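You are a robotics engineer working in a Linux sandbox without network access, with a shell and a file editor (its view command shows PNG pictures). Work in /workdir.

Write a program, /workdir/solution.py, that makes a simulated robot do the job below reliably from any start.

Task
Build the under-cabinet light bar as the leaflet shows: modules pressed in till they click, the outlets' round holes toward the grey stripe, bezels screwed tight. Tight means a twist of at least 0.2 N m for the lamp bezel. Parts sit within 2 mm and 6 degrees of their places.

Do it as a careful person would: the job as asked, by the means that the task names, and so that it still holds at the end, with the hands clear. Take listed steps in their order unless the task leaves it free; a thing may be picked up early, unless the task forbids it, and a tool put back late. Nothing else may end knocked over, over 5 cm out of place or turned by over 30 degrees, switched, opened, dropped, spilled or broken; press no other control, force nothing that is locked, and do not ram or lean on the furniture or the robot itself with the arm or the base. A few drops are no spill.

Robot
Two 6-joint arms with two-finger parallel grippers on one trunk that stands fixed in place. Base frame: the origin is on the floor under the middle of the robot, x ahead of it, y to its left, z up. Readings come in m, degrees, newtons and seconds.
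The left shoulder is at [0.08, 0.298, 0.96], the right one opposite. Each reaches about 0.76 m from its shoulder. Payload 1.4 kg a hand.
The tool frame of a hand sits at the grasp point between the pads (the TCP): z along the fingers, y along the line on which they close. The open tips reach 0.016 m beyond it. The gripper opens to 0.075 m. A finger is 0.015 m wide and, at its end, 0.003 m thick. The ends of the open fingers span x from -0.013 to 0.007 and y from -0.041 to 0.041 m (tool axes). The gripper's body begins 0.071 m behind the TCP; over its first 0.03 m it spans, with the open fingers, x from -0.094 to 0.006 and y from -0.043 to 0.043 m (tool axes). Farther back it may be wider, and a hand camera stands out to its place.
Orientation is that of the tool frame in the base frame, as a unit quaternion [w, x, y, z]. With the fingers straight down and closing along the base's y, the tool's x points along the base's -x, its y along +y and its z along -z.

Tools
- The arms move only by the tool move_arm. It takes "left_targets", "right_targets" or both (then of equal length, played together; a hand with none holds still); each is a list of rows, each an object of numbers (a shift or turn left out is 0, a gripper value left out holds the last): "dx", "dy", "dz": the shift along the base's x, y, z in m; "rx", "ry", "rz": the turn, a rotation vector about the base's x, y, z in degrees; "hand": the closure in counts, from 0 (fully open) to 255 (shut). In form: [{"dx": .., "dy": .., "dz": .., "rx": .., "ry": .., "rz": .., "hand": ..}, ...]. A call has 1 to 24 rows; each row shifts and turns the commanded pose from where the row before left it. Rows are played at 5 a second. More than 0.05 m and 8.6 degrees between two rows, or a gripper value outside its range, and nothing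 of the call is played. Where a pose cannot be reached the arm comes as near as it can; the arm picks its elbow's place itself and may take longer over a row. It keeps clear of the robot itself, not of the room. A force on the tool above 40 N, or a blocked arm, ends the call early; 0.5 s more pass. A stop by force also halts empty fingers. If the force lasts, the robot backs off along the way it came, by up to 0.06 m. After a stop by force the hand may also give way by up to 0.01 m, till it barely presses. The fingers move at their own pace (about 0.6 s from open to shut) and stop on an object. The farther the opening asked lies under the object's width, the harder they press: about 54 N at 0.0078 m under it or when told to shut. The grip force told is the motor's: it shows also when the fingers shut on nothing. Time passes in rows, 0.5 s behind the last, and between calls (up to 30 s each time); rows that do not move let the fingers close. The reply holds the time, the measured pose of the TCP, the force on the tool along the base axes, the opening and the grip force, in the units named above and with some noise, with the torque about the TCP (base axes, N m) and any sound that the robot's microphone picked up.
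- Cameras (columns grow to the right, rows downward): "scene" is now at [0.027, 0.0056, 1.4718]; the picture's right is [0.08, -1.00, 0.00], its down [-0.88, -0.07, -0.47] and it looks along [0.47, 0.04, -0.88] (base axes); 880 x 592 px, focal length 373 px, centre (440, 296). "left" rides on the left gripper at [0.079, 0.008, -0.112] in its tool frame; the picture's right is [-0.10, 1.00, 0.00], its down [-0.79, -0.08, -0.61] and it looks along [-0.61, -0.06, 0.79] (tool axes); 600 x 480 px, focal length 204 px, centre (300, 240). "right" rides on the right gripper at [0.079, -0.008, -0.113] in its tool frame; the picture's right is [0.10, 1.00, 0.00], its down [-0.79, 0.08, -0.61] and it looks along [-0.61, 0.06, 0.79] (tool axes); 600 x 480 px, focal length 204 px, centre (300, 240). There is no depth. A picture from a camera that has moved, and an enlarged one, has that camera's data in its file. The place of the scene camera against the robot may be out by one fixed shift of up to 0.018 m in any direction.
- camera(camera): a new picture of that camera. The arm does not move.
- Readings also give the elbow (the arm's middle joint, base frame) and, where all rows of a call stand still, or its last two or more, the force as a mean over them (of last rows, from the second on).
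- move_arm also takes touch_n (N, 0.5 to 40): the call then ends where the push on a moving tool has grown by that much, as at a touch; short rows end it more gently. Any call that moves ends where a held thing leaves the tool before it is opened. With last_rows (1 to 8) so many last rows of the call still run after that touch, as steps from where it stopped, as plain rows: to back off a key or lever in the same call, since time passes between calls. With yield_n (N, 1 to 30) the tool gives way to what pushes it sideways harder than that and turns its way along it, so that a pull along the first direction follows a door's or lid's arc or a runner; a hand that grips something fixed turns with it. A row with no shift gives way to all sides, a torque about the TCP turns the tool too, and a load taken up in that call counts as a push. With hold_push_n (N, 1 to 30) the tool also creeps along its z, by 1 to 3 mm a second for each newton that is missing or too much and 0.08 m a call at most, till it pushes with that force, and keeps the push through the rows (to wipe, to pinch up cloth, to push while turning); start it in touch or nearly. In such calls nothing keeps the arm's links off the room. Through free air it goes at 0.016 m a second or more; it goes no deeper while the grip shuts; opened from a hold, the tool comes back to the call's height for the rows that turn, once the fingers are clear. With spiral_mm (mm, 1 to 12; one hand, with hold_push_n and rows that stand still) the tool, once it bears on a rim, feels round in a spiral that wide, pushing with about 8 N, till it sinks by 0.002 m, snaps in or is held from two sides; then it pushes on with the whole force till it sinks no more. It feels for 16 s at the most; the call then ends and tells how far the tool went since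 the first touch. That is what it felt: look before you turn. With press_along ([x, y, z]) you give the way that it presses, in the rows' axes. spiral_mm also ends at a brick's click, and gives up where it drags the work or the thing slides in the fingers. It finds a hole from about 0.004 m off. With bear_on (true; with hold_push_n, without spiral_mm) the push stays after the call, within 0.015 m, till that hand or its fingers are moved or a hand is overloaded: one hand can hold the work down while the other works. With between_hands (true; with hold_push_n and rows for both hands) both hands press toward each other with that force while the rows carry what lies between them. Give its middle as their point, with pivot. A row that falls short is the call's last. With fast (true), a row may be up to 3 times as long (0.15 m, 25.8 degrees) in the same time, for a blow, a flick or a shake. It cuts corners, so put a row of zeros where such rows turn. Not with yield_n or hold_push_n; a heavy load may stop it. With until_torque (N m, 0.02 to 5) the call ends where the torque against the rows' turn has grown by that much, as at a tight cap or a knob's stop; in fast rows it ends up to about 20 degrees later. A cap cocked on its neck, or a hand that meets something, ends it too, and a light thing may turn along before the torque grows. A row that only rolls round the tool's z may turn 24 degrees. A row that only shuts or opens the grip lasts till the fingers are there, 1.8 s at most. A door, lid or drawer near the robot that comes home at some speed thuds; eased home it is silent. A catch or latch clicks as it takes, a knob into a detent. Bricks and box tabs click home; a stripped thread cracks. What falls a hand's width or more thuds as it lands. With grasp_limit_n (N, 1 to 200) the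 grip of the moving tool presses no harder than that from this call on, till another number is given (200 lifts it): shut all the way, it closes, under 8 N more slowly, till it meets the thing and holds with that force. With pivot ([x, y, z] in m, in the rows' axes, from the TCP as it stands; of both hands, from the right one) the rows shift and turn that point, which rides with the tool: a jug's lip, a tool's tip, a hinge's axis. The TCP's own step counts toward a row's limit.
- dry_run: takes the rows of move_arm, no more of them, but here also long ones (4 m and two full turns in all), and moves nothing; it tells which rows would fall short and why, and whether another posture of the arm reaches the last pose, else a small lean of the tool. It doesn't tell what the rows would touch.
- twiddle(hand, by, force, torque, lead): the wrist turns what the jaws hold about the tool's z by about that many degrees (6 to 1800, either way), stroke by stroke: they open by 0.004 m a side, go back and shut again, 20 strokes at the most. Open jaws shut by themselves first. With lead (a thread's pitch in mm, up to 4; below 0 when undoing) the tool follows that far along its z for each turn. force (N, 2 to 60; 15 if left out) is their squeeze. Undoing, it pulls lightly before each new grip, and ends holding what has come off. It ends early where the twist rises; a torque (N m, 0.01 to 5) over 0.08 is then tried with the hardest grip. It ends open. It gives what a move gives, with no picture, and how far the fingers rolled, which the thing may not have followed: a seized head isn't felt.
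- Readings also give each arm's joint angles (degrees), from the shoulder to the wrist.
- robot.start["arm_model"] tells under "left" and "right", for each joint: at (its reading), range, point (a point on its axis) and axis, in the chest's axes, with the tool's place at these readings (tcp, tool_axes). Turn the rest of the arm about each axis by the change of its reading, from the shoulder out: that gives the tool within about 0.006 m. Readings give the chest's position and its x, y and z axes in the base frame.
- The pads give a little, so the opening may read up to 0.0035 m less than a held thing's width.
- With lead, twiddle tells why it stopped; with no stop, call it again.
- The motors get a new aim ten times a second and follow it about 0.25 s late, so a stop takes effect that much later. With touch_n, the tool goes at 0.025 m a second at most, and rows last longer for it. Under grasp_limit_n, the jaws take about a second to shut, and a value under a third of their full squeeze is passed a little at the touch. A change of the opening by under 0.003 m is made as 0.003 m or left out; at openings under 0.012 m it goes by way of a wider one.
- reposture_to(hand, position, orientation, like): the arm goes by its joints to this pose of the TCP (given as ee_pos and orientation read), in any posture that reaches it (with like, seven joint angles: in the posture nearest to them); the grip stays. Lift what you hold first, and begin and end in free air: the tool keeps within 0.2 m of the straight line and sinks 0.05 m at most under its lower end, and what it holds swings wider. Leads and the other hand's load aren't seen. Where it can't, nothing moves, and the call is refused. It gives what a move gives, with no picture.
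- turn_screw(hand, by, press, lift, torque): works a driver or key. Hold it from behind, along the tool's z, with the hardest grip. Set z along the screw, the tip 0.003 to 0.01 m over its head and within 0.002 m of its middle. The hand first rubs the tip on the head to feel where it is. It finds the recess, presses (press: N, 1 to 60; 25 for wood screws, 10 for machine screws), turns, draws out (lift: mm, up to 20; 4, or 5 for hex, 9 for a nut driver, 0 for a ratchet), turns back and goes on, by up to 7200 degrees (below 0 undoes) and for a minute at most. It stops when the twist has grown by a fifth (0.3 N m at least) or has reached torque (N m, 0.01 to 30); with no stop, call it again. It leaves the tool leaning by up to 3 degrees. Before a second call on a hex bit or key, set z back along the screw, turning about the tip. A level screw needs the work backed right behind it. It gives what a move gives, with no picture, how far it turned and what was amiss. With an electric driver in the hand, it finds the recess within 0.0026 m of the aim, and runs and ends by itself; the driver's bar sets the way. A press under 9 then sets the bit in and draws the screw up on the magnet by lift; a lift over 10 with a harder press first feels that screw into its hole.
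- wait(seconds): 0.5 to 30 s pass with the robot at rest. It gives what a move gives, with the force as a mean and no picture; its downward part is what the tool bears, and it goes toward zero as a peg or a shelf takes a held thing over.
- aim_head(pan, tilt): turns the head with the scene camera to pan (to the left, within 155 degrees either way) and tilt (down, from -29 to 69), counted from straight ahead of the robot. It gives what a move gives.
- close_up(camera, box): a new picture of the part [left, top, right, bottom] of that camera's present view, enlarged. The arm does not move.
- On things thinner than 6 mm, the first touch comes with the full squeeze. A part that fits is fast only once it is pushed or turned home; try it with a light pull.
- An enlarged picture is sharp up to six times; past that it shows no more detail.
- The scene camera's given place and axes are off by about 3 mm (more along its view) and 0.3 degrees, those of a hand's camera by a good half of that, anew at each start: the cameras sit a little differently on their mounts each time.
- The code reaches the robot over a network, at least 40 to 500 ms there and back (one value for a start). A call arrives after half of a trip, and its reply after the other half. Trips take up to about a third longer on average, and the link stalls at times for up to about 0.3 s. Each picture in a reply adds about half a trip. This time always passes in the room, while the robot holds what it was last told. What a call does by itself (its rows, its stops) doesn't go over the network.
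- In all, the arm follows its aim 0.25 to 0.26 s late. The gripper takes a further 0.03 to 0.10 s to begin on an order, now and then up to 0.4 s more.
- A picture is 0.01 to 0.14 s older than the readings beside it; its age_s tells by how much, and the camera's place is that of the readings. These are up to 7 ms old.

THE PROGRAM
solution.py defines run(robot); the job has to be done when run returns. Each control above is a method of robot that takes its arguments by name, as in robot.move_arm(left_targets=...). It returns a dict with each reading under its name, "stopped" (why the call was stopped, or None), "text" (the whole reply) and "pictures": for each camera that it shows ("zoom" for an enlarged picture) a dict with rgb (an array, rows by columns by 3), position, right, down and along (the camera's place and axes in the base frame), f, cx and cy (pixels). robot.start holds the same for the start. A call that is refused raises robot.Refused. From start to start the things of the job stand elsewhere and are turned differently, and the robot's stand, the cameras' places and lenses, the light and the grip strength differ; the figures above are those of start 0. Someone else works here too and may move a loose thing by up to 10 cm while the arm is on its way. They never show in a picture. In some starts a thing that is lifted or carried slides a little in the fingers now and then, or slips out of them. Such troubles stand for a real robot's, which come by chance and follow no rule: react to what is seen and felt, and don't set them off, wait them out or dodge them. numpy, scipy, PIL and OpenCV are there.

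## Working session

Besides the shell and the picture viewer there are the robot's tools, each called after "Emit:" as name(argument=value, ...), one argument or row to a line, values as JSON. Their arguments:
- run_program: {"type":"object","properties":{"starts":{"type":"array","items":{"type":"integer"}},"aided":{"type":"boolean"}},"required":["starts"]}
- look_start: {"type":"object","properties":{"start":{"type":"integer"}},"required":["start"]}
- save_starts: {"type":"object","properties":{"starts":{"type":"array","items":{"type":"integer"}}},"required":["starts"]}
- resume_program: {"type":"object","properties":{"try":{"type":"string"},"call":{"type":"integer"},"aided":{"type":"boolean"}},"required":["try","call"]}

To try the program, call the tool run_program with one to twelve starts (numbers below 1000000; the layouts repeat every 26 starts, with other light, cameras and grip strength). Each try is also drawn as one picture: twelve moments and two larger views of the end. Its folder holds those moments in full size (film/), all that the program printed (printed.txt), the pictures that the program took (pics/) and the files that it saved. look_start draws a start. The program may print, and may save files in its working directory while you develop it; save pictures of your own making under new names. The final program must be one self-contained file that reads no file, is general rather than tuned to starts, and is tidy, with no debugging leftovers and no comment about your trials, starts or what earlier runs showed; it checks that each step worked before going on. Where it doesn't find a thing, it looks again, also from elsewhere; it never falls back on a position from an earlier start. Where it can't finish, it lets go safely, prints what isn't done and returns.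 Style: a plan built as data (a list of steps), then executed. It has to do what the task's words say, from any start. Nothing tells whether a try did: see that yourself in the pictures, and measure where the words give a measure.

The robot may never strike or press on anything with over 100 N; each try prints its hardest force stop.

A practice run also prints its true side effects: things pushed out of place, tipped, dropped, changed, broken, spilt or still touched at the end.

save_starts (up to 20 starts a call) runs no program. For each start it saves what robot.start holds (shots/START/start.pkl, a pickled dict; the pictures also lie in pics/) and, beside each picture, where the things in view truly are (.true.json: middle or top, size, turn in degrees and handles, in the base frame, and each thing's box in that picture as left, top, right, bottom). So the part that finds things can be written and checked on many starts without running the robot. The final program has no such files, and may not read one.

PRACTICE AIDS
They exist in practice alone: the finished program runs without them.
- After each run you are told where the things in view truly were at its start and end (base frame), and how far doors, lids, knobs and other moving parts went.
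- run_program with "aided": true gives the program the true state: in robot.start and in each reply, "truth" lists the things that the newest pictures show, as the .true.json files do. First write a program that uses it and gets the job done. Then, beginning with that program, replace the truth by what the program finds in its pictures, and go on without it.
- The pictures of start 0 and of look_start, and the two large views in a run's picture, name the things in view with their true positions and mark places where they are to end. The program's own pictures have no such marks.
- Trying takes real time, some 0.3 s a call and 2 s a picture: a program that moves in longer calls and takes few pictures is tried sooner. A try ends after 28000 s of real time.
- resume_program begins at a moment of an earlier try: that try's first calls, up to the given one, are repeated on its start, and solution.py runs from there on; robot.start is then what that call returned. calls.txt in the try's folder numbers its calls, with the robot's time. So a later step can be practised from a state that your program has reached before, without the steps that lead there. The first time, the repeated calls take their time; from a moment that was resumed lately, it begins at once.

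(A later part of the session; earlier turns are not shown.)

```bash
cd /workdir; cat src/j_fitter.py src/k_main.py dev/dbg.py dev/load.py dev/sub.py solution.py
```

```text
# ---------------------------------------------------------------- fitting

Entry = collections.namedtuple("Entry", "height reach back inside")
ENTRIES = {"cover": Entry(24, -20, 3.5, 16), "lamp": Entry(5.8, 19, 3.5, 3.2), "reflector": Entry(4.1, -9, 2.5, 1.9),
           "lens": Entry(3.5, 16, 2.5, 1.7), **dict.fromkeys(MODULES, Entry(21.2, 22, 5, 3.5))}
SIDE_PUSHES = (1.6, 2.3, 3.0, 3.7, 4.4)
NUDGES = [(0, 0), (0, 0), (-1.5, 1.5), (-1.5, -1.5), (1.5, 0), (-2.5, 0), (0, 2.5), (0, -2.5)]
PRESSES = (8, 12, 16, 20, 23, 26, 29, 32)
FEEL = 3.0


class Fitter(Handler):
    """Fits parts to the housing."""

    def offset(self, arm, seat):
        """The followed part's pose in its seat's axes."""
        tracker = self.tracker
        if tracker.holder == "bar":
            return inverse(seat) @ tracker.part()
        return inverse(tracker.bar() @ seat) @ arm.pose() @ tracker.part()

    def depth(self, arm, seat):
        """How many mm the part still has to sink."""
        return self.offset(arm, seat)[2, 3] / MM

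    def look_at_work(self, arm, span=4):
        """Finds the housing and the followed part in one look."""
        tracker = self.tracker
        tracker.loosen(BAR_STATE, NUDGED)
        tracker.loosen(PART_STATE, np.ones(6) * bool(self.held))
        _, part, housing = self.look(arm, span, wide=True)
        if housing < 0.6:
            raise Trouble("the housing isn't where it was")
        if part < 0.55 and self.held:
            self.check_hold(arm)
        return part

    def lean_in(self, arm, kind, seat, nudge):
        """Dips one edge of the part into its seat, slides it till it meets the wall, and rights it."""
        tracker, entry = self.tracker, ENTRIES[kind]
        axes = tracker.bar()[:3, :3]
        lead, inboard = outward(arm.side, tracker.bar() @ seat), np.zeros(3)
        if kind in MODULES:
            lead = axes @ unit(np.sign(lead @ axes) * (1, 1, 0))
        if kind == "cover":
            lead, inboard = axes[:, 0], -np.sign(seat[1, 3]) * axes[:, 1]
        aside = (nudge[0] * lead + nudge[1] * np.cross((0, 0, 1), lead) * (kind != "cover")) * MM

        def tool(lean, back, up, out=0.0):
            pose = raised(tracker.bar() @ seat, entry.height * MM)
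            pose = tipped(pose[:3, 3] + lead * entry.reach * MM, lead, lean * LEAN * np.sign(entry.reach)) @ pose
            return self.tool_for(shifted(pose, aside - (back * lead + up * DOWN + out * inboard) * MM))

        def bear(tag, *keys):
            arm.bear(keys, tracker.part()[:3, 3])
            log("  %-8s" % tag, rel(inverse(frame(rotation=seat[:3, :3].T)) @ self.offset(arm, seat) @ frame(rotation=seat[:3, :3].T)), np.round(keys[-1][1], 1), arm.reply[arm.side + "_ft_force"])  #D

        self.approach(arm, tool(1, entry.back, 14, 4))
        self.look_at_work(arm)
        arm.go(tool(1, entry.back, 4, 4), 3 * MM)
        hug = 1.8 * inboard
        if kind == "cover":
            self.settle(arm, tool(1, entry.back, 1.5, 3), (2.5, 2.5, 1.5))
            arm.play(arm.rows(arm.line(tool(1, entry.back, 1.5)), tracker.part()[:3, 3], hug) + [{}] * 2)
            log("  hugged  ", rel(self.offset(arm, seat)))  #D
        else:
            arm.go(tool(1, entry.back, -2), 2 * MM, rest=0)
        bear("dipped", *[(tool(1, entry.back, -2), hug + share * FEEL * DOWN) for share in (0.3, 0.6, 1)])
        dipped, push = self.depth(arm, seat), 0 * lead
        for strength in SIDE_PUSHES:
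            left = (tool(1, -1, -2) - arm.pose())[:3, 3] * (1, 1, 0)
            if self.depth(arm, seat) < dipped - 2.5 or left @ lead < -1.2 * MM:
                push = 0 * lead
                break
            push = strength * (lead if kind == "cover" else unit(left + lead * MM))
            bear("slid", (tool(1, 0, -2), hug + push + FEEL * DOWN))
        bear("righted", *[(tool(lean, 0, -2), hug + 0.6 * push + FEEL * DOWN) for lean in (0.67, 0.33, 0)])
        floor, before = entry.inside - 4 if kind == "cover" else 0, np.inf
        while floor + 1 < self.depth(arm, seat) < before - 0.7:
            before = self.depth(arm, seat)
            pose = raised(tracker.bar() @ seat, max(floor, before - 4) * MM)
            bear("sunk", *[(self.tool_for(pose), (FEEL + 1) * DOWN)] * 2)
        arm.relax()

    def approach(self, arm, pose):
        if norm((arm.pose() - pose)[:2, 3]) > 15 * MM or norm(rotvec(arm.pose()[:3, :3].T @ pose[:3, :3])) > 0.2:
            self.travel(arm, pose)
        else:
            arm.go(pose, 6 * MM)

    def insert(self, arm, kind, seat):
        """Brings the held part well into its seat."""
        entry = ENTRIES[kind]
        for nudge in NUDGES:
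            self.lean_in(arm, kind, seat, nudge)
            self.look_at_work(arm)
            offset = self.offset(arm, seat)
            log("  in?", rel(offset))  #D
            if offset[2, 3] < entry.inside * MM and norm(offset[:2, 3]) < 2.5 * MM:
                return
            arm.rise((entry.height + 8) * MM - offset[2, 3], 4 * MM)
        raise Trouble(f"the {kind} doesn't go into its seat")

    def press(self, arm, pose, point):
        """Pushes down harder and harder till there is a click or the arm can do no more."""
        arm.lag[:] = 0
        for force in PRESSES:
            if arm.clicked or not arm.bear([(pose, (force - less) * DOWN) for less in (2, 0)], point, 2, may_stop=True):
                break
            log("  press", force, arm.reply[arm.side + "_ft_force"], (arm.pose() - pose)[:3, 3] * 1000, arm.clicked)  #D
        if not arm.reply["stopped"]:
            arm.bear([(pose, share * force * DOWN) for share in (0.6, 0.3, 0)], point, 2)
        else: log("  press stopped", force, arm.reply["stopped"], arm.clicked)  #D
        self.tracker.loosen(BAR_STATE, NUDGED)
        return arm.clicked

    def push_home(self, arm, kind, seat, up):
        """Presses a part that stands in its seat, so many mm short of home, with the fingertips."""
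        tracker, gap = self.tracker, {"cover": 0, "lamp": 24 * MM}.get(kind, 25 * MM)
        top = {"cover": 30, "lamp": 15.6}.get(kind, 32) * MM
        tip, room = np.array([5, 0, 15.5]) * MM, self.room()
        headings = np.arange(0, 360, 10 if kind in ROUND else 90 if kind in MODULES else 180)
        angles = np.array(list(itertools.product(headings, np.arange(3, 46, 3))))
        poses = np.array([frame((0, 0, top) - attitude(*pair) @ tip, attitude(*pair)) for pair in angles])
        costs = room.cost(arm.side, raised(tracker.bar() @ seat, 4 * MM) @ poses, gap) + (angles[:, 1] / 20) ** 2
        if costs.min() >= NOWHERE:
            raise Trouble(f"the {kind} can't be pressed")

        def tool(height):
            return raised(tracker.bar() @ seat, height * MM) @ poses[costs.argmin()]

        arm.spread(gap)
        self.approach(arm, tool(up + 16))
        self.look_at_work(arm)
        self.settle(arm, tool(up + 5), (3, 1.5, 3))
        arm.go(tool(up), 3 * MM, rest=0)
        for height in np.arange(up, -2, -2):
            arm.bear([(tool(max(0, height)), 4 * DOWN)], tip)
        log("  tips on", angles[costs.argmin()], (arm.pose() - tool(0))[:3, 3] * 1000)  #D
        clicked = self.press(arm, tool(0), tip)
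        arm.rise(30 * MM)
        return clicked

    def inspect_seat(self, arm, kind, seat, play, up=0.0):
        """How a released part sits in its seat; play tells how far it can lie off (mm, degrees)."""
        self.tracker.follow(SHAPES[kind], raised(seat, up * MM), play, "bar")
        if self.look_at_work(arm, 2 * max(play[:3])) < FOUND:
            raise Trouble(f"the {kind} isn't to be seen in its seat")
        log("  sits", rel(self.offset(arm, seat)))  #D
        return self.offset(arm, seat)

    def fit_cover(self, arm, kind, seat):
        self.insert(arm, kind, seat)
        self.release(arm)
        arm.rise(30 * MM)
        arm.spread(50 * MM)
        up = self.inspect_seat(arm, kind, seat, (0.4, 0.6, 6, 1, 1, 0.5), 3)[2, 3] / MM
        if up > 1:
            self.push_home(arm, kind, seat, up)
            arm.spread(50 * MM)
            self.inspect_seat(arm, kind, seat, (0.4, 0.6, 3, 1, 1, 0.5))

    def click_in(self, arm, kind, seat):
        arm.clicked = False
        self.insert(arm, kind, seat)
        clicked = self.press(arm, self.tool_for(self.tracker.bar() @ seat), self.tracker.part()[:3, 3])
        self.release(arm, 8 * MM)
        arm.rise(30 * MM)
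        self.inspect_seat(arm, kind, seat, (0.5, 0.5, 2, 1, 1, 0.5))
        if not clicked and not self.push_home(arm, kind, seat, 1.5):
            log("NO CLICK")  #D

    def lay_in(self, arm, kind, seat):
        self.insert(arm, kind, seat)
        arm.bear([(self.tool_for(self.tracker.bar() @ seat), FEEL * DOWN)], self.tracker.part()[:3, 3], 2)
        self.release(arm)
        arm.rise(25 * MM)
        self.inspect_seat(arm, kind, seat, (2, 2, 2, 4, 4, 0))

    def screw_on(self, arm, kind, seat):
        tracker = self.tracker

        def above(height):
            return self.tool_for(raised(tracker.bar() @ seat, height * MM))

        self.travel(arm, above(48))
        self.look_at_work(arm)
        self.settle(arm, above(38), (2, 2, 3))
        arm.go(above(8), 3 * MM, rest=0)
        arm.bear([(above(6), force * DOWN) for force in (1, 2, 3)], tracker.part()[:3, 3], 2)
        arm.relax()
        self.look_at_work(arm)
        log("  on?", rel(self.offset(arm, seat)))  #D
        self.release(arm, 14 * MM)
        tracker.follow(SHAPES[kind], raised(seat, 3 * MM), np.zeros(6), "bar")
        self.tighten(arm, seat)
        arm.rise(35 * MM)
        self.inspect_seat(arm, kind, seat, (0.5, 0.5, 3, 2, 2, 0))

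    def tighten(self, arm, seat):
        tracker = self.tracker
        place = raised(upright(*seat[:3, 3]), 3 * MM)
        headings, tilt = choose_stroke(self.room(), arm.side, tracker.bar() @ place)
        log("  stroke", headings[0], headings[-1], tilt)  #D

        def stroke(some):
            return [arm.wanted(tracker.bar() @ place @ grasp_pose("bezel", heading, tilt)) for heading in some]

        now = wrap(yaw_of(inverse(tracker.bar()) @ arm.pose() @ np.diag([-1, 1, -1, 1])))
        arm.follow(stroke(np.linspace(now, headings[0], 2 + int(abs(now - headings[0]) / 7))))
        turned = 0.0
        while turned < 1800:
            tracker.loosen(BAR_STATE, (1, 1, 0.3))
            share = tracker.fit([arm.picture()], "bar", 6, least=0.6)
            arm.shut(22)
            start, point = arm.pose(), inverse(grasp_pose("bezel", 0, tilt))[:3, 3]
            ran = arm.play(arm.rows(stroke(headings[1:]), point, FEEL * DOWN) + [{}], True, until_torque=0.4)
            turned -= yaw_of(arm.pose() @ inverse(start))
            log("  turned %.0f" % turned, "%.2f" % share, tracker.state[BAR_STATE], "gap %.1f" % (arm.gap * 1000), arm.reply[arm.side + "_ft_torque"], arm.reply["stopped"] or "")  #D
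            arm.relax()
            arm.spread(70 * MM)
            if not ran and turned > 900:
                return
            now = wrap(yaw_of(inverse(tracker.bar()) @ arm.pose() @ np.diag([-1, 1, -1, 1])))
            arm.follow(stroke(np.linspace(now, headings[0], 2 + int(abs(now - headings[0]) / 7))))
        raise Trouble("the bezel doesn't come tight")

    def do(self, step):
        arm, seat = self.fetch(step)
        step.fit(self, arm, step.kind, seat)
        self.tracker.built = self.tracker.built.joined(SHAPES[step.kind], step.seat)
        self.tracker.forget()
        self.needed[step.kind] -= 1

    def recover(self):
        for arm in self.arms.values():
            if abs(arm.q - PARK_JOINTS[arm.side]).max() > 6:
                if self.held and arm.gap < 8 * MM:
                    self.held = None
                    self.tracker.forget()
                if not self.held:
                    arm.spread(min(OPEN, arm.gap + 8 * MM))
                arm.rise(35 * MM)
                if self.held:
                    raise Trouble("holding")
        self.survey()

    def carry_out(self, step):
        for _ in range(4):
            try:
                return self.do(step)
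            except Trouble as trouble:
                print(f"{step.name}: {trouble}")
                self.recover()
        raise Trouble("it failed again and again")
# ---------------------------------------------------------------- the job

def make_plan():
    """The leaflet's steps. Seats are in the housing's axes: x away from the grey stripe, y to the left."""
    def seat(y, z, yaw=0):
        return upright(0, y * MM, z * MM, yaw)

    plan = [Step("left end cover", "cover", seat(222.75, -30), Fitter.fit_cover),
            Step("right end cover", "cover", seat(-222.75, -30, 180), Fitter.fit_cover)]
    modules = [("first outlet", "outlet"), ("second outlet", "outlet"), ("USB module", "usb"), ("switch", "switch")]
    plan += [Step(name, kind, seat(y, -21.2, 180), Fitter.click_in) for (name, kind), y in zip(modules, POCKETS)]
    for kind, z, fit in (("lamp", 0, Fitter.click_in), ("reflector", 16.5, Fitter.lay_in),
                         ("lens", 23, Fitter.lay_in), ("bezel", 0, Fitter.screw_on)):
        plan += [Step(f"{where} {kind}", kind, seat(y, z), fit)
                 for where, y in zip(("left", "middle", "right"), SOCKETS)]
    return plan
"""development helpers, exec'd after the sources"""
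import pickle, os, time, glob, sys, traceback
np.set_printoptions(suppress=True, linewidth=250, precision=1)
_dev = {'n': 0, 'robot': None}
def log(*a): print('%4d' % (_dev['robot'].n if _dev['robot'] else 0), *a)
def overlay(tr, picture, whats, up=1.5):
    im = cv2.resize(picture.rgb[:, :, ::-1], None, fx=up, fy=up, interpolation=cv2.INTER_CUBIC)
    for what in whats:
        e = tr.edges(picture, what)
        for u, v in picture.project(e[:, :3]) * up - 0.5:
            cv2.circle(im, (int(u * 16), int(v * 16)), 14, (255, 0, 255) if what == 'part' else (0, 160, 0), -1, cv2.LINE_AA, 4)
    return im
def _name(tag):
    os.makedirs('fits', exist_ok=True); return 'fits/%04d_%s.jpg' % (_dev['robot'].n, tag)
def keep(rgb, tag): cv2.imwrite(_name(tag), rgb[:, :, ::-1], [1, 85])
def shown(tr, pictures, share, housing, wide):
    cv2.imwrite(_name('look'), np.hstack([overlay(tr, p, ['bar', 'part'] if wide else ['part'], 720 / p.size[1]) for p in pictures]), [1, 85])
    log('  look %.2f' % share, tr.state[PART_STATE], *(['bar %.2f' % housing, tr.state[BAR_STATE]] if wide else []))
def rel(T):
    return np.r_[T[:3, 3] * 1000, rotvec(T[:3, :3]) / DEG].round(1)
class Counted:
    def __init__(self, robot, n=0): self.__dict__.update(robot=robot, n=n, time=0); _dev['robot'] = self
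    def __getattr__(self, k):
        v = getattr(self.robot, k)
        if not callable(v) or k == 'Refused': return v
        def call(**a):
            self.__dict__['n'] += 1
            r = v(**a); self.__dict__['time'] = r.get('time_s', self.time)
            for l in r['text'].split('\n'):
                if k == 'move_arm' and not l.startswith(('left_', 'right_', 'chest', 'head', 'time_s', 'truth', 'stops so far')): log('  **', l[:260])
            return r
        return call
def ckpt(cell, name):
    r = cell.robot
    for a in cell.arms.values(): a.reply = {k: v for k, v in a.reply.items() if k != 'pictures'}
    state = dict(n=r.n, start=r.start, tracker=dict(cell.tracker.__dict__), arms={s: {k: v for k, v in a.__dict__.items() if k not in ('robot', 'tracker')} for s, a in cell.arms.items()},
                 cell={k: v for k, v in cell.__dict__.items() if k not in ('robot', 'tracker', 'arms')})
    class P(pickle.Pickler):
        def persistent_id(self, o):
            if isinstance(o, Shape):
                for k, s in SHAPES.items():
                    if s is o: return ('shape', k)
            if type(o).__name__ in ('Part', 'Shape'): return ('obj', type(o).__name__, id(o), o.__dict__)
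    with open('ck_%s.pkl' % name, 'wb') as f: P(f).dump(state)
    log('CKPT', name, 't=%.0f' % r.time)
def restore(robot, path, Cell):
    memo = {}
    class U(pickle.Unpickler):
        def persistent_load(self, p):
            if p[0] == 'shape': return SHAPES[p[1]]
            if p[2] not in memo: memo[p[2]] = object.__new__(globals()[p[1]]); memo[p[2]].__dict__.update(p[3])
            return memo[p[2]]
    state = U(open(path, 'rb')).load()
    r = Counted(robot, state['n']); r.__dict__['start'] = state['start']
    cell = Cell(r, []); cell.__dict__.update(state['cell']); cell.tracker.__dict__.update(state['tracker'])
    for s, a in cell.arms.items(): a.__dict__.update(state['arms'][s])
    return cell
def truth(robot, *names, camera='scene'):
    for t in robot.camera(camera=camera).get('truth', []):
        if any(n in t['name'] for n in names): log('   T', t['name'], t['centre'], t['yaw'], t['tilt'], {k: v for k, v in t.items() if k not in ('name', 'centre', 'size', 'yaw', 'tilt', 'foot_top_z', 'box')})
def quiet():
    """keeps the tool's reply short: the log goes to out.txt"""
    sys.stdout = open('out.txt', 'w', buffering=1)
def moves(arm, before, path, rest):
    with open('moves.pkl', 'ab') as f: pickle.dump((_dev['robot'].n, arm.side, before, np.array(path), rest, arm.q, arm.aim, arm.lag, arm.friction), f)
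def full(robot, first=0, last=18, c=None):
    quiet(); plan = make_plan()
    try:
        if c is None: c = Fitter(Counted(robot), [s.kind for s in plan]); c.begin(); ckpt(c, '0')
        for k, step in list(enumerate(plan))[first:last]:
            log('=====', step.name); c.carry_out(step); ckpt(c, str(k + 1))
    except Exception: print(traceback.format_exc())
    return c
import glob as _g
for _f in sorted(_g.glob('/workdir/src/[a-z]_*.py')) + ['/workdir/dev/dbg.py']:
    exec(compile(open(_f).read(), _f, 'exec'))
def sub(p, old, new, n=1):
    p = '/workdir/src/' + p; s = open(p).read(); assert old in s, (p, old); open(p, 'w').write(s.replace(old, new, n))
def between(p, a, b, new):
    p = '/workdir/src/' + p; s = open(p).read(); i = s.index(a); j = len(s) if b is None else s.index(b, i); open(p, 'w').write(s[:i] + new + s[j:])
exec(open('/workdir/dev/load.py').read())
def run(robot): full(robot, 0, 7)
```

```bash
cd /workdir; sed -i "s/('left_', 'right_', 'chest'/('left_', 'right_', 'left joints', 'right joints', 'chest'/" dev/dbg.py; for s in 2 7; do echo ==== $s; grep -v "joints allow" runs/028_start$s/out.txt | cut -c1-200 | tail -62; done
```

```text
==== 2
 112   slid     [-4.9 -0.9 21.7 -0.4 -6.4 -0.3] [ 1.6 -1.8 -3. ] [-9.0, 3.3, 5.9]
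 113   slid     [-1.  -1.3 21.9 -0.4 -7.2 -0.2] [ 2.3 -1.8 -3. ] [-3.6, 1.8, 6.1]
 114   slid     [-0.4 -1.4 21.8 -0.4 -7.3 -0.2] [ 3.  -1.8 -3. ] [-6.7, 3.0, 5.4]
 115   slid     [ 1.1 -1.1 15.  -0.3 -7.3 -0.2] [ 3.7 -1.8 -3. ] [-3.6, 1.6, 2.3]
 116   righted  [-0.8 -0.7  9.9  0.4 -0.5 -0.2] [-0.  -1.8 -3. ] [-7.1, 2.7, 1.7]
 119   look 0.84 [-1.   0.3  0.1 -0.2  0.2  0.3] bar 0.83 [529.5  12.6  -1. ]
 119   in? [-0.   1.2 10.   0.5 -1.1  0.2]
 125   look 0.75 [-0.3  0.4 -2.6  1.5  0.3  0. ] bar 0.84 [530.1  13.5  -1. ]
 125   sits [-0.3  0.4  0.4  1.5  0.3  0. ]
 125 CKPT 1 t=204
 125 ===== right end cover
 125 choose cover [654.6 247.  111.8] left [ 13.2  36.  180.   51.    0. ]
 129   look 0.67 [-2.1  3.1  0.   0.   0.  -0.7] bar 0.61 [528.9  14.6  -0.9]
 129     slot contrast 0.33 [90.5 -6.  42.2] 89.49358
 129   sighted cover [-2.1  3.1  0.   0.   0.  -0.7] facing 0.00
 129   settle [ 1.   4.4 22.7]
 130   ** left hand out of reach, approached as far as the arm can: row 1 (row 1: the arm can't take that pose from this posture; short by 0.023 m and 3.0 degrees)
right end cover: the left arm didn't get where it was sent
Traceback (most recent call last):
  File "/workdir/src/j_fitter.py", line 251, in carry_out
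    return self.do(step)
           ~~~~~~~^^^^^^
  File "/workdir/src/j_fitter.py", line 229, in do
    arm, seat = self.fetch(step)
                ~~~~~~~~~~^^^^^^
  File "/workdir/src/i_handler.py", line 165, in fetch
    arm = self.take(part, grasp)
  File "/workdir/src/i_handler.py", line 73, in take
    self.settle(arm, tool(top + 6 * MM), (4, 2.5, 5))
    ~~~~~~~~~~~^^^^^^^^^^^^^^^^^^^^^^^^^^^^^^^^^^^^^^
  File "/workdir/src/i_handler.py", line 99, in settle
    arm.go(pose, 6 * MM)
    ~~~~~~^^^^^^^^^^^^^^
  File "/workdir/src/e_arm.py", line 131, in go
    self.follow(self.line(pose, step=step), rest)
    ~~~~~~~~~~~^^^^^^^^^^^^^^^^^^^^^^^^^^^^^^^^^^
  File "/workdir/src/e_arm.py", line 121, in follow
    raise Trouble(f"the {self.side} arm didn't get where it was sent")
<run_path>.Trouble: the left arm didn't get where it was sent

During handling of the above exception, another exception occurred:

Traceback (most recent call last):
  File "/workdir/dev/dbg.py", line 71, in full
    log('=====', step.name); c.carry_out(step); ckpt(c, str(k + 1))
                             ~~~~~~~~~~~^^^^^^
  File "/workdir/src/j_fitter.py", line 254, in carry_out
    self.recover()
    ~~~~~~~~~~~~^^
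  File "/workdir/src/j_fitter.py", line 243, in recover
    arm.rise(35 * MM)
    ~~~~~~~~^^^^^^^^^
  File "/workdir/src/e_arm.py", line 134, in rise
    self.go(raised(self.pose(), height), step, rest=2)
    ~~~~~~~^^^^^^^^^^^^^^^^^^^^^^^^^^^^^^^^^^^^^^^^^^^
  File "/workdir/src/e_arm.py", line 131, in go
    self.follow(self.line(pose, step=step), rest)
    ~~~~~~~~~~~^^^^^^^^^^^^^^^^^^^^^^^^^^^^^^^^^^
  File "/workdir/src/e_arm.py", line 121, in follow
    raise Trouble(f"the {self.side} arm didn't get where it was sent")
<run_path>.Trouble: the left arm didn't get where it was sent

==== 7
 130   set down [ 2.6 -5.8 -0.4 -1.  -0.1 -0.6]
 131 choose cover [ 284.2 -286.6  -90.6] right [  0.8  36.  180.   15.    0. ]
 137   look 0.62 [-1.9  2.2  0.   0.   0.  -0.9] bar 0.89 [585.9 -25.    0.6]
 137     slot contrast 0.08 [61.3  3.2 78.9] 102.36721
 137   sighted cover [-1.9  2.2  0.   0.   0.  -0.9] facing 0.00
 137   settle [-4.1  3.8 14.8]
 138   settle [-0.3  2.1 -0.8]
 140   look 0.64 [-1.8  2.2  0.   0.   0.  -0.9]
 140   settle [-0.1  1.  -2.2]
 141   settle [-0.3 -1.7  1. ]
 142   shut 14.8
 144   look 0.77 [-0.1  0.6 -1.6 -0.4  0.4 -0.4]
 144   mount cost 0.1 held [-1.2  0.9 -2.7  0.3  0.3 -0.5]
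 149   look 0.65 [ 0.3  1.8 -1.4  2.2 -0.1  0.2] bar 0.94 [585.7 -25.6   0.6]
 150   settle [-1.4 -0.2 -1.5]
 151   settle [-1.5 -0.5 -4.8]
 152   settle [-1.5 -1.2 -5.5]
 153   settle [-1.2 -0.6 -4.4]
 155   hugged   [ 4.4  0.9 25.6 -0.1  6.6 -0.1]
 156   dipped   [-6.7 -0.6 21.7 -0.1 -5.9 -0. ] [-0.   1.8 -3. ] [-4.8, -3.3, 1.9]
 157   slid     [-2.  -0.7 21.3 -0.2 -6.4 -0. ] [ 1.6  1.8 -3. ] [-9.7, -4.1, 1.7]
 158   slid     [ 1.1 -0.8 20.8 -0.2 -7.1  0.1] [ 2.3  1.8 -3. ] [-10.1, -3.3, 0.3]
 159   slid     [ 1.3 -0.8 20.8 -0.2 -7.1  0.1] [ 3.   1.8 -3. ] [-8.1, -2.9, 1.2]
 160   slid     [ 1.9 -0.9 20.9 -0.3 -7.1  0.1] [ 3.7  1.8 -3. ] [-13.3, -3.7, 2.0]
 161   slid     [ 2.2 -0.9 20.9 -0.3 -7.1  0.1] [ 4.4  1.8 -3. ] [-12.8, -4.0, 1.5]
 162   righted  [14.9  0.1 18.4 -0.7 -3.1  0.5] [ 2.6  1.8 -3. ] [-12.4, -4.0, 0.4]
 163   sunk     [13.4 -0.8 16.8 -0.8 -2.5  0.5] [ 0.  0. -4.] [-9.7, -1.5, 2.3]
 164   sunk     [12.9 -0.9 16.1 -0.8 -2.4  0.5] [ 0.  0. -4.] [-7.3, -1.4, 3.4]
 165   sunk     [12.3 -0.6 14.2 -0.8 -2.2  0.6] [ 0.  0. -4.] [-7.5, -1.8, 3.8]
 166   sunk     [12.2 -0.8 14.  -0.8 -2.2  0.6] [ 0.  0. -4.] [-5.3, -1.2, 2.5]
 169   look 0.88 [ 0.   0.6 -1.5  0.3  0.4 -0. ] bar 0.39 [585.7 -25.6   0.6]
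right end cover: the housing isn't where it was
Traceback (most recent call last):
  File "/workdir/src/j_fitter.py", line 251, in carry_out
    return self.do(step)
           ~~~~~~~^^^^^^
  File "/workdir/src/j_fitter.py", line 230, in do
    step.fit(self, arm, step.kind, seat)
    ~~~~~~~~^^^^^^^^^^^^^^^^^^^^^^^^^^^^
  File "/workdir/src/j_fitter.py", line 153, in fit_cover
    self.insert(arm, kind, seat)
    ~~~~~~~~~~~^^^^^^^^^^^^^^^^^
  File "/workdir/src/j_fitter.py", line 96, in insert
    self.look_at_work(arm)
    ~~~~~~~~~~~~~~~~~^^^^^
  File "/workdir/src/j_fitter.py", line 33, in look_at_work
    raise Trouble("the housing isn't where it was")
<run_path>.Trouble: the housing isn't where it was

During handling of the above exception, another exception occurred:

Traceback (most recent call last):
  File "/workdir/dev/dbg.py", line 71, in full
    log('=====', step.name); c.carry_out(step); ckpt(c, str(k + 1))
                             ~~~~~~~~~~~^^^^^^
  File "/workdir/src/j_fitter.py", line 254, in carry_out
    self.recover()
    ~~~~~~~~~~~~^^
  File "/workdir/src/j_fitter.py", line 245, in recover
    raise Trouble("holding")
<run_path>.Trouble: holding
```

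```bash
cd /workdir; ls runs/028_start7 runs/028_start7/fits | head -60; grep -v "joints allow" runs/028_start7/out.txt | cut -c1-200 | head -75
```

```text
runs/028_start7:
calls.txt
ck_0.pkl
ck_1.pkl
film
film.png
fits
moves.pkl
out.txt
pics
printed.txt
solution.py

runs/028_start7/fits:
0029_survey.jpg
0032_look.jpg
0035_look.jpg
0043_look.jpg
0048_look.jpg
0059_look.jpg
0062_look.jpg
0065_look.jpg
0070_look.jpg
0081_look.jpg
0087_look.jpg
0091_look.jpg
0109_look.jpg
0115_look.jpg
0121_look.jpg
0124_look.jpg
0126_look.jpg
0137_look.jpg
0140_look.jpg
0144_look.jpg
0149_look.jpg
0169_look.jpg
  22 calibrated {'left': np.int64(6), 'right': np.int64(6)} [585.9 -24.3   0.6] [  0.6 -12.6  -1.1   0.2  -0.1  -0.3]
  29 head: bar 0.98 [585.9 -24.4   0.6] (np.float64(0.5857266902414793), np.float64(-0.02391565060615957), np.float64(1.0))
  29     slot contrast 1.51 [-62.9  32.3  70.7] 73.42189
  29     slot contrast 0.04 [-31.7  52.5  79. ] 60.18082
  29 survey 18 cover(711,303) cover(466,-381) outlet(708,-303) outlet(476,-37) usb(696,-90) switch(513,-298) lamp(334,60) lamp(377,-16) lamp(549,250) reflector(436,-108) reflector(436,192) reflector(4
  29 CKPT 0 t=32
  29 ===== left end cover
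  29 choose cover [ 711.1  303.8 -128.2] left [ 11.   75.  157.5  45.   -7. ]
  32   look 0.83 [-2.6 -4.5 -0.   0.   0.  -0.5] bar 0.00 [585.4 -24.6   0.6]
  32     slot contrast 1.53 [ 80.  -41.4  43.4] 65.90055
  32   sighted cover [-2.6 -4.5 -0.   0.   0.  -0.5] facing 1.00
  32   settle [-8.6 -4.  10.3]
  33   settle [ 0.5  2.3 -0.4]
  35   look 0.78 [-1.6 -2.2 -0.   0.   0.  -0.6]
  35   settle [ 0.   8.1 -6.4]
  36   settle [5.1 0.2 1.5]
  37   settle [ 5.6 -1.   3.3]
  38   settle [ 0.9  2.5 -4.7]
  41   shut 15.2
  43   look 0.67 [ 0.5 -0.7 -0.2 -2.8 -1.1 -1.4]
  43   mount cost 1012.3 held [-3.8  1.1  0.5  1.  -0.2 -3. ]
  48   look 0.76 [-1.2 -0.9 -1.6 -3.4 -1.6 -1.6]
  52   set down [ 0.4  5.3  1.   1.3  0.1 -0. ]
  53 choose cover [397.1 116.2  70. ] left [ 1.8 36.   0.  15.   0. ]
  59   look 0.71 [ 2.3 -1.9 -0.1  0.   0.   1.3] bar 0.97 [585.6 -24.9   0.6]
  59     slot contrast 0.06 [-61.1   7.5  78.8] 52.87399
  59   sighted cover [ 2.3 -1.9 -0.1  0.   0.   1.3] facing 0.00
  59   settle [-0.8  3.5 15.8]
  60   settle [ 0.2  0.6 -1. ]
  62   look 0.79 [ 2.4 -1.7 -0.1  0.   0.   1.4]
  62   settle [-0.5  2.   0.6]
  63   shut 14.8
  65   look 0.80 [ 0.1 -0.6  0.3  0.   0.3 -0.3]
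  65   mount cost 0.1 held [ 1.1  0.6  0.1 -0.  -0.1 -0.3]
  70   look 0.80 [ 0.4 -0.6 -0.1  0.2 -0.2 -0.1] bar 0.88 [584.9 -24.9   0.6]
  71   settle [ 0.  -1.7  3.6]
  72   settle [-0.  -1.4 -0.1]
  73   hugged   [-6.2 -0.9 23.3 -0.3 -6.4 -0.2]
  74   dipped   [-7.1 -1.5 21.7 -0.3 -6.2 -0.2] [ 0.  -1.8 -3. ] [-3.1, 3.6, 5.1]
  75   slid     [-3.1 -1.4 21.6 -0.  -6.6 -0.1] [ 1.6 -1.8 -3. ] [-11.3, 3.9, 4.4]
  76   slid     [-2.8 -1.4 21.8 -0.  -6.6 -0.1] [ 2.3 -1.8 -3. ] [-8.9, 3.7, 4.7]
  77   slid     [ 1.4 -1.4 13.5  0.1 -7.  -0.1] [ 3.  -1.8 -3. ] [-9.2, 4.4, 0.7]
  78   righted  [-0.2 -1.  10.8  1.1 -0.1 -0.2] [ 0.  -1.8 -3. ] [-11.4, 4.7, 0.9]
  81   look 0.79 [ 0.3 -0.7 -0.  -0.5  0.1 -0.3] bar 0.82 [584.4 -25.1   0.6]
  81   in? [ 0.5  0.3 11.3  0.5  0.2 -0.3]
  87   look 0.69 [-0.2  0.3 -1.7  1.9  0.6 -0. ] bar 0.84 [585.8 -24.1   0.5]
  87   sits [-0.2  0.3  1.3  1.9  0.6 -0. ]
  91   look 0.59 [-0.2  0.5 -1.7  1.9  0.5 -0. ] bar 0.86 [586.4 -23.8   0.8]
  91   settle [-0.2 -2.4  8. ]
  92   settle [-2.2 -1.6 -0.2]
  93   settle [ 1.4 -1.9  1.6]
  94   settle [ 2.4 -1.7  1.9]
  98   tips on [ 0 18] [-3.5 -0.1  1.4]
  99   press 8 [-8.5, 1.3, 9.7] [-4.1 -0.7 -0. ] False
 100   press 12 [-3.6, 0.7, 14.8] [-4.4 -0.4 -0.6] False
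 101   press 16 [3.3, 0.1, 19.4] [-5.1 -1.  -1.3] False
 102   press 20 [-0.5, 0.1, 23.0] [-5.8 -0.8 -2.2] False
 103   press 23 [-4.1, 0.5, 24.7] [-6.  -0.2 -3. ] False
 104   press 26 [2.6, -1.0, 29.0] [-7.8  0.7 -5.2] False
 105   ** stopped in row 4 (left hand): the arm was blocked (hand on something outside); the commanded pose is now the measured one
 105   press stopped 29 stopped in row 4 (left hand): the arm was blocked (hand on something outside); the commanded pose is now the measured one False
 109   look 0.68 [-0.1 -0.1  1.   0.9  0.3 -0.1] bar 0.89 [587.1 -23.3   0.8]
 109   sits [-0.1 -0.1  1.   0.9  0.3 -0.1]
 109 CKPT 1 t=150
 109 ===== right end cover
 109 choose cover [ 466.4 -381.6   16.8] right [ 7.1 36.   0.   0.   0. ]
 115   look 0.87 [-0.   0.4  0.   0.   0.  -0.4] bar 0.81 [586.  -25.    0.7]
 115     slot contrast 0.19 [-44.2  -1.3  89.7] 63.646427
 115   sighted cover [-0.   0.4  0.   0.   0.  -0.4] facing 0.00
 115   settle [-3.4  6.  11.5]
 116   settle [ 0.4 -3.2  2. ]
 117   settle [-0.1 -4.7  1.8]
 118   settle [-0.4 -3.   1.4]
 121   look 0.74 [ 0.5  0.2  0.   0.   0.  -0.3]
 121   settle [-1.6 -0.8  0.6]
```

View /workdir/runs/028_start7/fits/0169_look.jpg

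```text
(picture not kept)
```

```bash
cd /workdir; cat > dev/t_moves.py <<'EOF'
import pickle,glob,sys,numpy as np
np.set_printoptions(suppress=True,linewidth=250,precision=2)
def load(p):
    out=[]
    with open(p,'rb') as f:
        while True:
            try: out.append(pickle.load(f))
            except EOFError: return out
if __name__=='__main__':
    R=load(sys.argv[1]); a,b=int(sys.argv[2]),int(sys.argv[3])
    for n,side,(q0,aim0,lag0),path,rest,q,aim,lag,fr in R:
        if a<=n<=b:
            f=lambda v:' '.join('%6.2f'%x for x in v)
            print('%3d %s r%d n%2d | want %s | got %s | aim-q %s'%(n,side[0],rest,len(path),f(path[-1]-q0),f(q-path[-1]),f(aim-q)))
EOF
python dev/t_moves.py runs/028_start7/moves.pkl 30 156
```

```text
 30 l r3 n20 | want -58.78  57.01 -53.30 -40.04 -18.03 -26.72 | got  -0.40  -0.67   2.34  -1.02  -0.01  -0.06 | aim-q   0.04   2.07  -3.04   0.34  -0.65  -0.52
 33 l r3 n 3 | want   0.63   1.92  -0.78  -2.36   0.22   0.68 | got   0.35   0.29  -0.69   0.84  -0.20   0.22 | aim-q   0.00   1.13  -0.07  -1.49   0.70   0.36
 34 l r3 n 4 | want  -0.26   1.63   0.55  -2.57   0.31  -0.09 | got  -0.01   0.50  -0.13   0.79  -0.19   0.09 | aim-q  -0.25   0.90   0.84  -1.50   0.84  -0.06
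 36 l r3 n 2 | want  -0.54  -0.40  -0.24  -0.25   0.08  -0.19 | got   0.28   0.43  -1.64   0.01   0.26   0.13 | aim-q  -0.61  -1.79   0.97  -0.78   0.40  -0.61
 37 l r3 n 1 | want  -0.31  -0.69   1.40  -0.01  -0.25  -0.24 | got   0.29   0.70  -1.53   0.28   0.06   0.00 | aim-q  -0.62  -2.06   2.24  -1.05  -0.72  -0.57
 38 l r3 n 2 | want  -0.29  -0.70   1.79  -0.28  -0.32  -0.02 | got   0.24   0.47   0.14  -0.57   0.17  -0.02 | aim-q  -0.56  -1.89   0.68  -0.20  -0.83  -0.54
 39 l r3 n 1 | want  -0.24  -0.47  -0.14   0.58  -0.17   0.02 | got   0.25   0.40  -0.07  -0.46   0.30   0.09 | aim-q  -0.58  -1.86  -0.61   1.23  -0.96  -0.46
 42 l r2 n 3 | want   0.00  -2.37  -1.11   3.48   0.00   0.00 | got  -0.03   0.62  -0.63  -0.20  -0.23  -0.05 | aim-q  -0.30  -2.08  -0.18   0.97  -0.43  -0.32
 44 l r1 n 5 | want  -0.00  -3.59  -7.97  11.56   0.00   0.00 | got   0.18   1.04  -1.77   0.70   0.19  -0.01 | aim-q  -0.51  -2.55   1.01   0.09  -0.85  -0.37
 46 l r2 n27 | want -13.43 -31.84  52.36  29.83  61.75 122.18 | got   0.55   0.61  -2.23   2.67  -0.06   0.31 | aim-q  -0.87  -2.12   2.99  -1.89   0.72   0.25
 47 l r3 n 8 | want  -0.49   6.88   8.31 -15.87   0.38  -0.13 | got   0.35   0.52  -0.86   1.93  -0.10   0.41 | aim-q  -0.71   1.04   1.78  -2.56   0.77  -0.52
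 49 l r1 n 4 | want   0.12   1.90   0.37  -2.87   0.54  -0.12 | got   0.21   0.12  -0.23   1.16  -0.17   0.08 | aim-q  -0.15   1.39   1.22  -1.95   0.83  -0.44
 53 l r2 n 3 | want  -0.00  -3.08  -1.15   4.23   0.00   0.00 | got   0.09  -0.16  -1.12   0.93   0.27  -0.03 | aim-q  -0.02  -1.36   0.12  -0.14   0.40  -0.34
 54 l r1 n 1 | want   0.00  -1.34  -0.78   2.11  -0.00   0.00 | got   0.22   0.15  -1.11   1.12   0.19   0.15 | aim-q  -0.15  -1.65   0.20  -0.41   0.47  -0.51
 56 l r2 n31 | want -14.65  -6.62   5.38  -5.15 -60.59 -194.96 | got  -0.27   0.15  -0.52   0.78  -0.63  -0.09 | aim-q  -0.09  -1.65   1.43  -1.49  -0.03  -0.45
 57 l r3 n 2 | want   0.15   1.06   1.80  -3.26   0.38   0.05 | got   0.08   0.78  -0.71   1.05  -0.22  -0.24 | aim-q   0.10   0.74   1.62  -1.77   0.84   0.03
 60 l r3 n 3 | want   0.47   1.54   1.51  -3.97   0.63  -0.68 | got  -0.10   0.39  -0.40   0.61  -0.40  -0.49 | aim-q   0.44   1.06   1.36  -1.41   1.02  -0.05
 61 l r3 n 3 | want   0.16   1.53   1.37  -3.48   0.40   0.42 | got  -0.10  -0.36   0.48  -0.05   0.03   0.15 | aim-q   0.44   1.77   0.51  -0.80   0.62   0.35
 64 l r2 n 3 | want   0.00  -2.97  -1.62   4.58   0.00   0.00 | got   0.02  -0.30  -0.70   0.91   0.14   0.29 | aim-q   0.32  -1.14  -0.26  -0.07   0.52   0.21
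 66 l r1 n 3 | want   0.00  -3.55  -3.36   6.90   0.00   0.00 | got   0.03  -0.22  -0.14   0.05  -0.10  -0.03 | aim-q   0.31  -1.20  -0.75   0.71   0.75   0.53
 67 l r2 n12 | want  17.34  19.84 -32.19 -12.07  10.05  88.67 | got   0.34  -0.12   0.22   0.57   0.25   0.11 | aim-q   0.01   1.53  -1.11  -1.33   0.40   0.39
 68 l r3 n 3 | want  -0.32   1.62   2.24  -4.52  -0.28  -0.04 | got  -0.05   0.30  -0.18   0.22   0.15   0.06 | aim-q  -0.26   1.13   1.09  -1.04  -0.72   0.17
 71 l r3 n 3 | want  -0.18   0.53   1.03  -1.38  -0.16   0.13 | got  -0.27   0.15  -0.54   0.48   0.04   0.02 | aim-q  -0.04   1.25   1.46  -1.31  -0.65   0.38
 72 l r3 n 1 | want   0.16   0.10   0.67  -0.84  -0.09  -0.08 | got   0.10   0.16  -0.30   0.23   0.01   0.00 | aim-q   0.22   1.24   1.27  -1.10  -0.63  -0.06
 84 l r2 n 4 | want   0.00  -0.92  -5.03   5.95   0.00   0.00 | got  -0.06   0.81  -1.17   0.42  -0.24  -0.03 | aim-q  -0.26  -2.21   0.17   0.48  -0.40  -0.46
 89 l r3 n 2 | want   0.26  -5.07  12.87 -11.33   0.83   0.20 | got   0.08   0.26   0.25  -0.43   0.38  -0.10 | aim-q   0.23  -1.66   0.64  -0.43   0.25   0.49
 92 l r3 n 2 | want   0.16   0.18   1.51  -1.83  -0.26   0.11 | got  -0.16   0.11   0.20   0.25  -0.10   0.04 | aim-q   0.48   0.86   0.67  -1.07  -0.48   0.41
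 93 l r3 n 1 | want   0.17   0.11  -0.21  -0.26  -0.15  -0.02 | got  -0.11  -0.14  -0.23  -0.33   0.17   0.01 | aim-q   0.43   1.43  -0.62  -0.51  -0.78   0.29
 94 l r3 n 1 | want   0.11   0.17  -0.03   0.33  -0.17  -0.05 | got  -0.15  -0.01  -0.32   0.02  -0.04   0.04 | aim-q   0.47   1.43  -0.53   0.82  -0.57   0.01
 95 l r3 n 1 | want   0.15   0.02   0.32   0.24   0.04  -0.10 | got  -0.15   0.01   0.47   0.00  -0.06   0.06 | aim-q   0.47   1.41   0.38   0.84  -0.24  -0.38
 96 l r0 n 2 | want   0.15   0.32   0.30  -0.85   0.12  -0.15 | got  -0.17  -0.07  -0.23   0.73   0.03   0.10 | aim-q   0.49   1.49   1.08  -1.57   0.26  -0.56
106 l r2 n 4 | want  -0.00  -1.57  -3.85   5.41  -0.00  -0.00 | got   0.10   0.97   1.43  -0.04   0.04  -0.01 | aim-q  -0.10  -2.39  -2.28   0.88  -0.04   0.01
110 l r1 n 1 | want  -0.00  -0.49  -1.79   2.28  -0.00  -0.00 | got   0.07   0.25  -0.30  -0.19   0.08   0.07 | aim-q  -0.07  -1.68  -0.56   1.03  -0.08  -0.07
111 l r3 n18 | want  66.07 -51.66  56.88   4.74   3.43  11.26 | got   0.01  -1.03   0.05   0.06   0.19  -0.25 | aim-q   0.31  -0.40   0.81   0.78   0.42   0.74
113 r r3 n12 | want  47.06  39.54 -29.19  -1.92   1.76 -26.62 | got   0.75   0.42   1.09  -0.26   0.60   0.74 | aim-q  -0.39   0.98  -1.79  -0.42   0.06  -1.32
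116 r r3 n 3 | want  -0.49   1.49  -0.11  -2.24   0.05  -0.49 | got  -0.41  -0.31   0.03  -0.25   0.53   0.03 | aim-q   0.07   1.70  -0.76  -0.43   0.13  -0.63
117 r r3 n 1 | want   0.16   0.31  -0.03   0.24  -0.54  -0.03 | got  -0.08  -0.19  -0.11   0.08   0.39  -0.00 | aim-q   0.41   1.60  -0.62   0.60  -1.05  -0.60
118 r r3 n 1 | want   0.34   0.19   0.11   0.18  -0.65   0.00 | got  -0.15  -0.34   0.47  -0.36   0.60  -0.04 | aim-q   0.49   1.75  -0.09   1.03  -1.26  -0.54
119 r r3 n 1 | want   0.15   0.34  -0.27   0.36  -0.60   0.04 | got  -0.20   0.02   0.18  -0.06  -0.06  -0.10 | aim-q   0.54   1.39  -0.91   0.73  -0.61  -0.13
120 r r3 n 3 | want   0.20   1.56   0.60  -2.50   0.06   0.18 | got  -0.15  -0.19   0.25  -0.11   0.06  -0.02 | aim-q   0.49   1.60   0.48  -0.57  -0.29   0.43
123 r r2 n 3 | want  -0.00  -2.43  -1.63   4.05   0.00  -0.00 | got  -0.11   0.04   0.19   0.00   0.08  -0.11 | aim-q   0.45  -1.46  -0.92   0.67  -0.31   0.52
125 r r3 n17 | want   2.62 -39.50  66.03 -27.44  -0.05 108.74 | got  -0.63  -0.27  -0.65   1.15  -0.16  -0.35 | aim-q   0.97  -1.16   1.39  -1.81  -0.19   0.95
127 r r1 n 5 | want   0.51   3.51   1.13  -4.38  -0.05   0.24 | got  -0.43   0.47   0.44   0.14   0.04  -0.05 | aim-q   0.77   0.94   0.35  -0.90  -0.48   0.67
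131 r r2 n 3 | want  -0.00  -5.30  -1.85   7.12   0.00  -0.00 | got  -0.11  -1.00   0.05   0.83  -0.18   0.12 | aim-q   0.45  -0.40  -0.84  -0.07  -0.26   0.50
132 r r1 n 3 | want  -0.00  -6.32  -3.82  10.13   0.00   0.00 | got   0.08  -0.07  -0.10  -0.16   0.11   0.16 | aim-q   0.26  -1.25  -0.70   0.86  -0.55   0.46
134 r r2 n29 | want  10.16  -2.39   0.86  -0.60 -14.83 -169.90 | got  -0.78  -0.76   0.30  -0.19  -0.05  -0.10 | aim-q   1.12  -0.56   0.49  -0.49  -0.63  -0.52
135 r r3 n 4 | want   0.80   5.50   3.29  -8.14  -0.11  -0.16 | got  -0.35   0.49   0.11   0.32  -0.20  -0.48 | aim-q   0.73   0.83   0.68  -1.02  -0.47  -0.13
138 r r3 n 3 | want   0.93   3.14   1.15  -5.29  -0.02   1.74 | got   0.00   0.21   0.01   0.39   0.05  -0.03 | aim-q   0.38   1.07   0.78  -1.11  -0.72   0.64
139 r r3 n 4 | want  -0.00   3.21   1.26  -5.09  -0.05   0.30 | got   0.02   0.53   0.10  -0.37   0.06  -0.08 | aim-q   0.34   0.73   0.68  -0.38  -0.74   0.69
141 r r3 n 1 | want  -0.06  -0.50  -0.14   0.37  -0.09   0.04 | got  -0.26  -0.86   0.17  -0.41  -0.05  -0.04 | aim-q   0.32  -0.36  -0.85   1.13  -0.62   0.65
143 r r2 n 3 | want  -0.00  -5.22  -2.17   7.37   0.00   0.00 | got   0.12  -0.82   0.54  -0.64  -0.03   0.15 | aim-q  -0.06  -0.40  -1.32   1.36  -0.64   0.47
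145 r r1 n 3 | want   0.00  -6.11  -4.23  10.32   0.00   0.00 | got  -0.16  -0.59   0.21  -0.55  -0.10  -0.05 | aim-q   0.22  -0.55  -1.03   1.33  -0.58   0.66
146 r r2 n15 | want   2.63  53.75 -76.03   4.25  17.34  89.45 | got   0.01  -0.31   0.79   0.11   0.34  -0.01 | aim-q   0.37   1.46  -1.61   0.67   0.34   0.62
147 r r3 n 2 | want   0.09   1.63   1.32  -3.29  -0.04   0.11 | got   0.02   0.64  -1.09   1.14   0.07   0.13 | aim-q   0.36   0.53   1.98  -1.90   0.25   0.49
150 r r3 n 4 | want  -1.04  -0.75   4.05  -4.87  -2.65   0.09 | got  -0.06   0.36  -0.33   0.41   0.18   0.23 | aim-q  -0.32  -1.47   1.31  -1.28  -0.83   0.38
151 r r3 n 1 | want  -0.09  -0.41   0.54  -0.81  -0.34  -0.12 | got  -0.06   0.38   0.36  -0.31  -0.03   0.04 | aim-q  -0.32  -1.49   0.65  -0.59  -0.63  -0.44
152 r r3 n 1 | want   0.06  -0.38  -0.36   0.31   0.03  -0.25 | got   0.05   0.33   0.37  -0.37   0.16  -0.14 | aim-q  -0.14  -1.44  -1.38   1.25  -0.56  -0.47
153 r r3 n 1 | want   0.05  -0.33  -0.63   0.63  -0.11   0.10 | got   0.05   0.34   0.35  -0.37   0.03   0.01 | aim-q   0.01  -1.45  -1.36   1.25  -0.62   0.17
154 r r3 n 1 | want   0.01  -0.34  -0.35   0.37  -0.07   0.16 | got  -0.02   0.33   0.27  -0.28   0.08  -0.06 | aim-q   0.09  -1.44  -1.31   1.19  -0.71   0.67
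```

```bash
cd /workdir; sed -n 30,40p runs/028_start7/calls.txt | cut -c1-300; ls runs/028_start7/pics | head; cat runs/028_start7/printed.txt | cut -c1-250 | head -30; nproc; free -g | head -2
```

```text
30 46.2 s move_arm
31 46.3 s camera
32 46.4 s close_up
33 48.5 s move_arm
34 50.5 s move_arm
35 50.5 s close_up
36 52.2 s move_arm
37 53.5 s move_arm
38 55.1 s move_arm
39 56.5 s move_arm
40 61.4 s move_arm
000_left.json
000_left.png
000_right.json
000_right.png
000_scene.json
000_scene.png
003_scene.json
003_scene.png
006_left.json
006_left.png
2
               total        used        free      shared  buff/cache   available
Mem:               3           0           3           0           0           3
```

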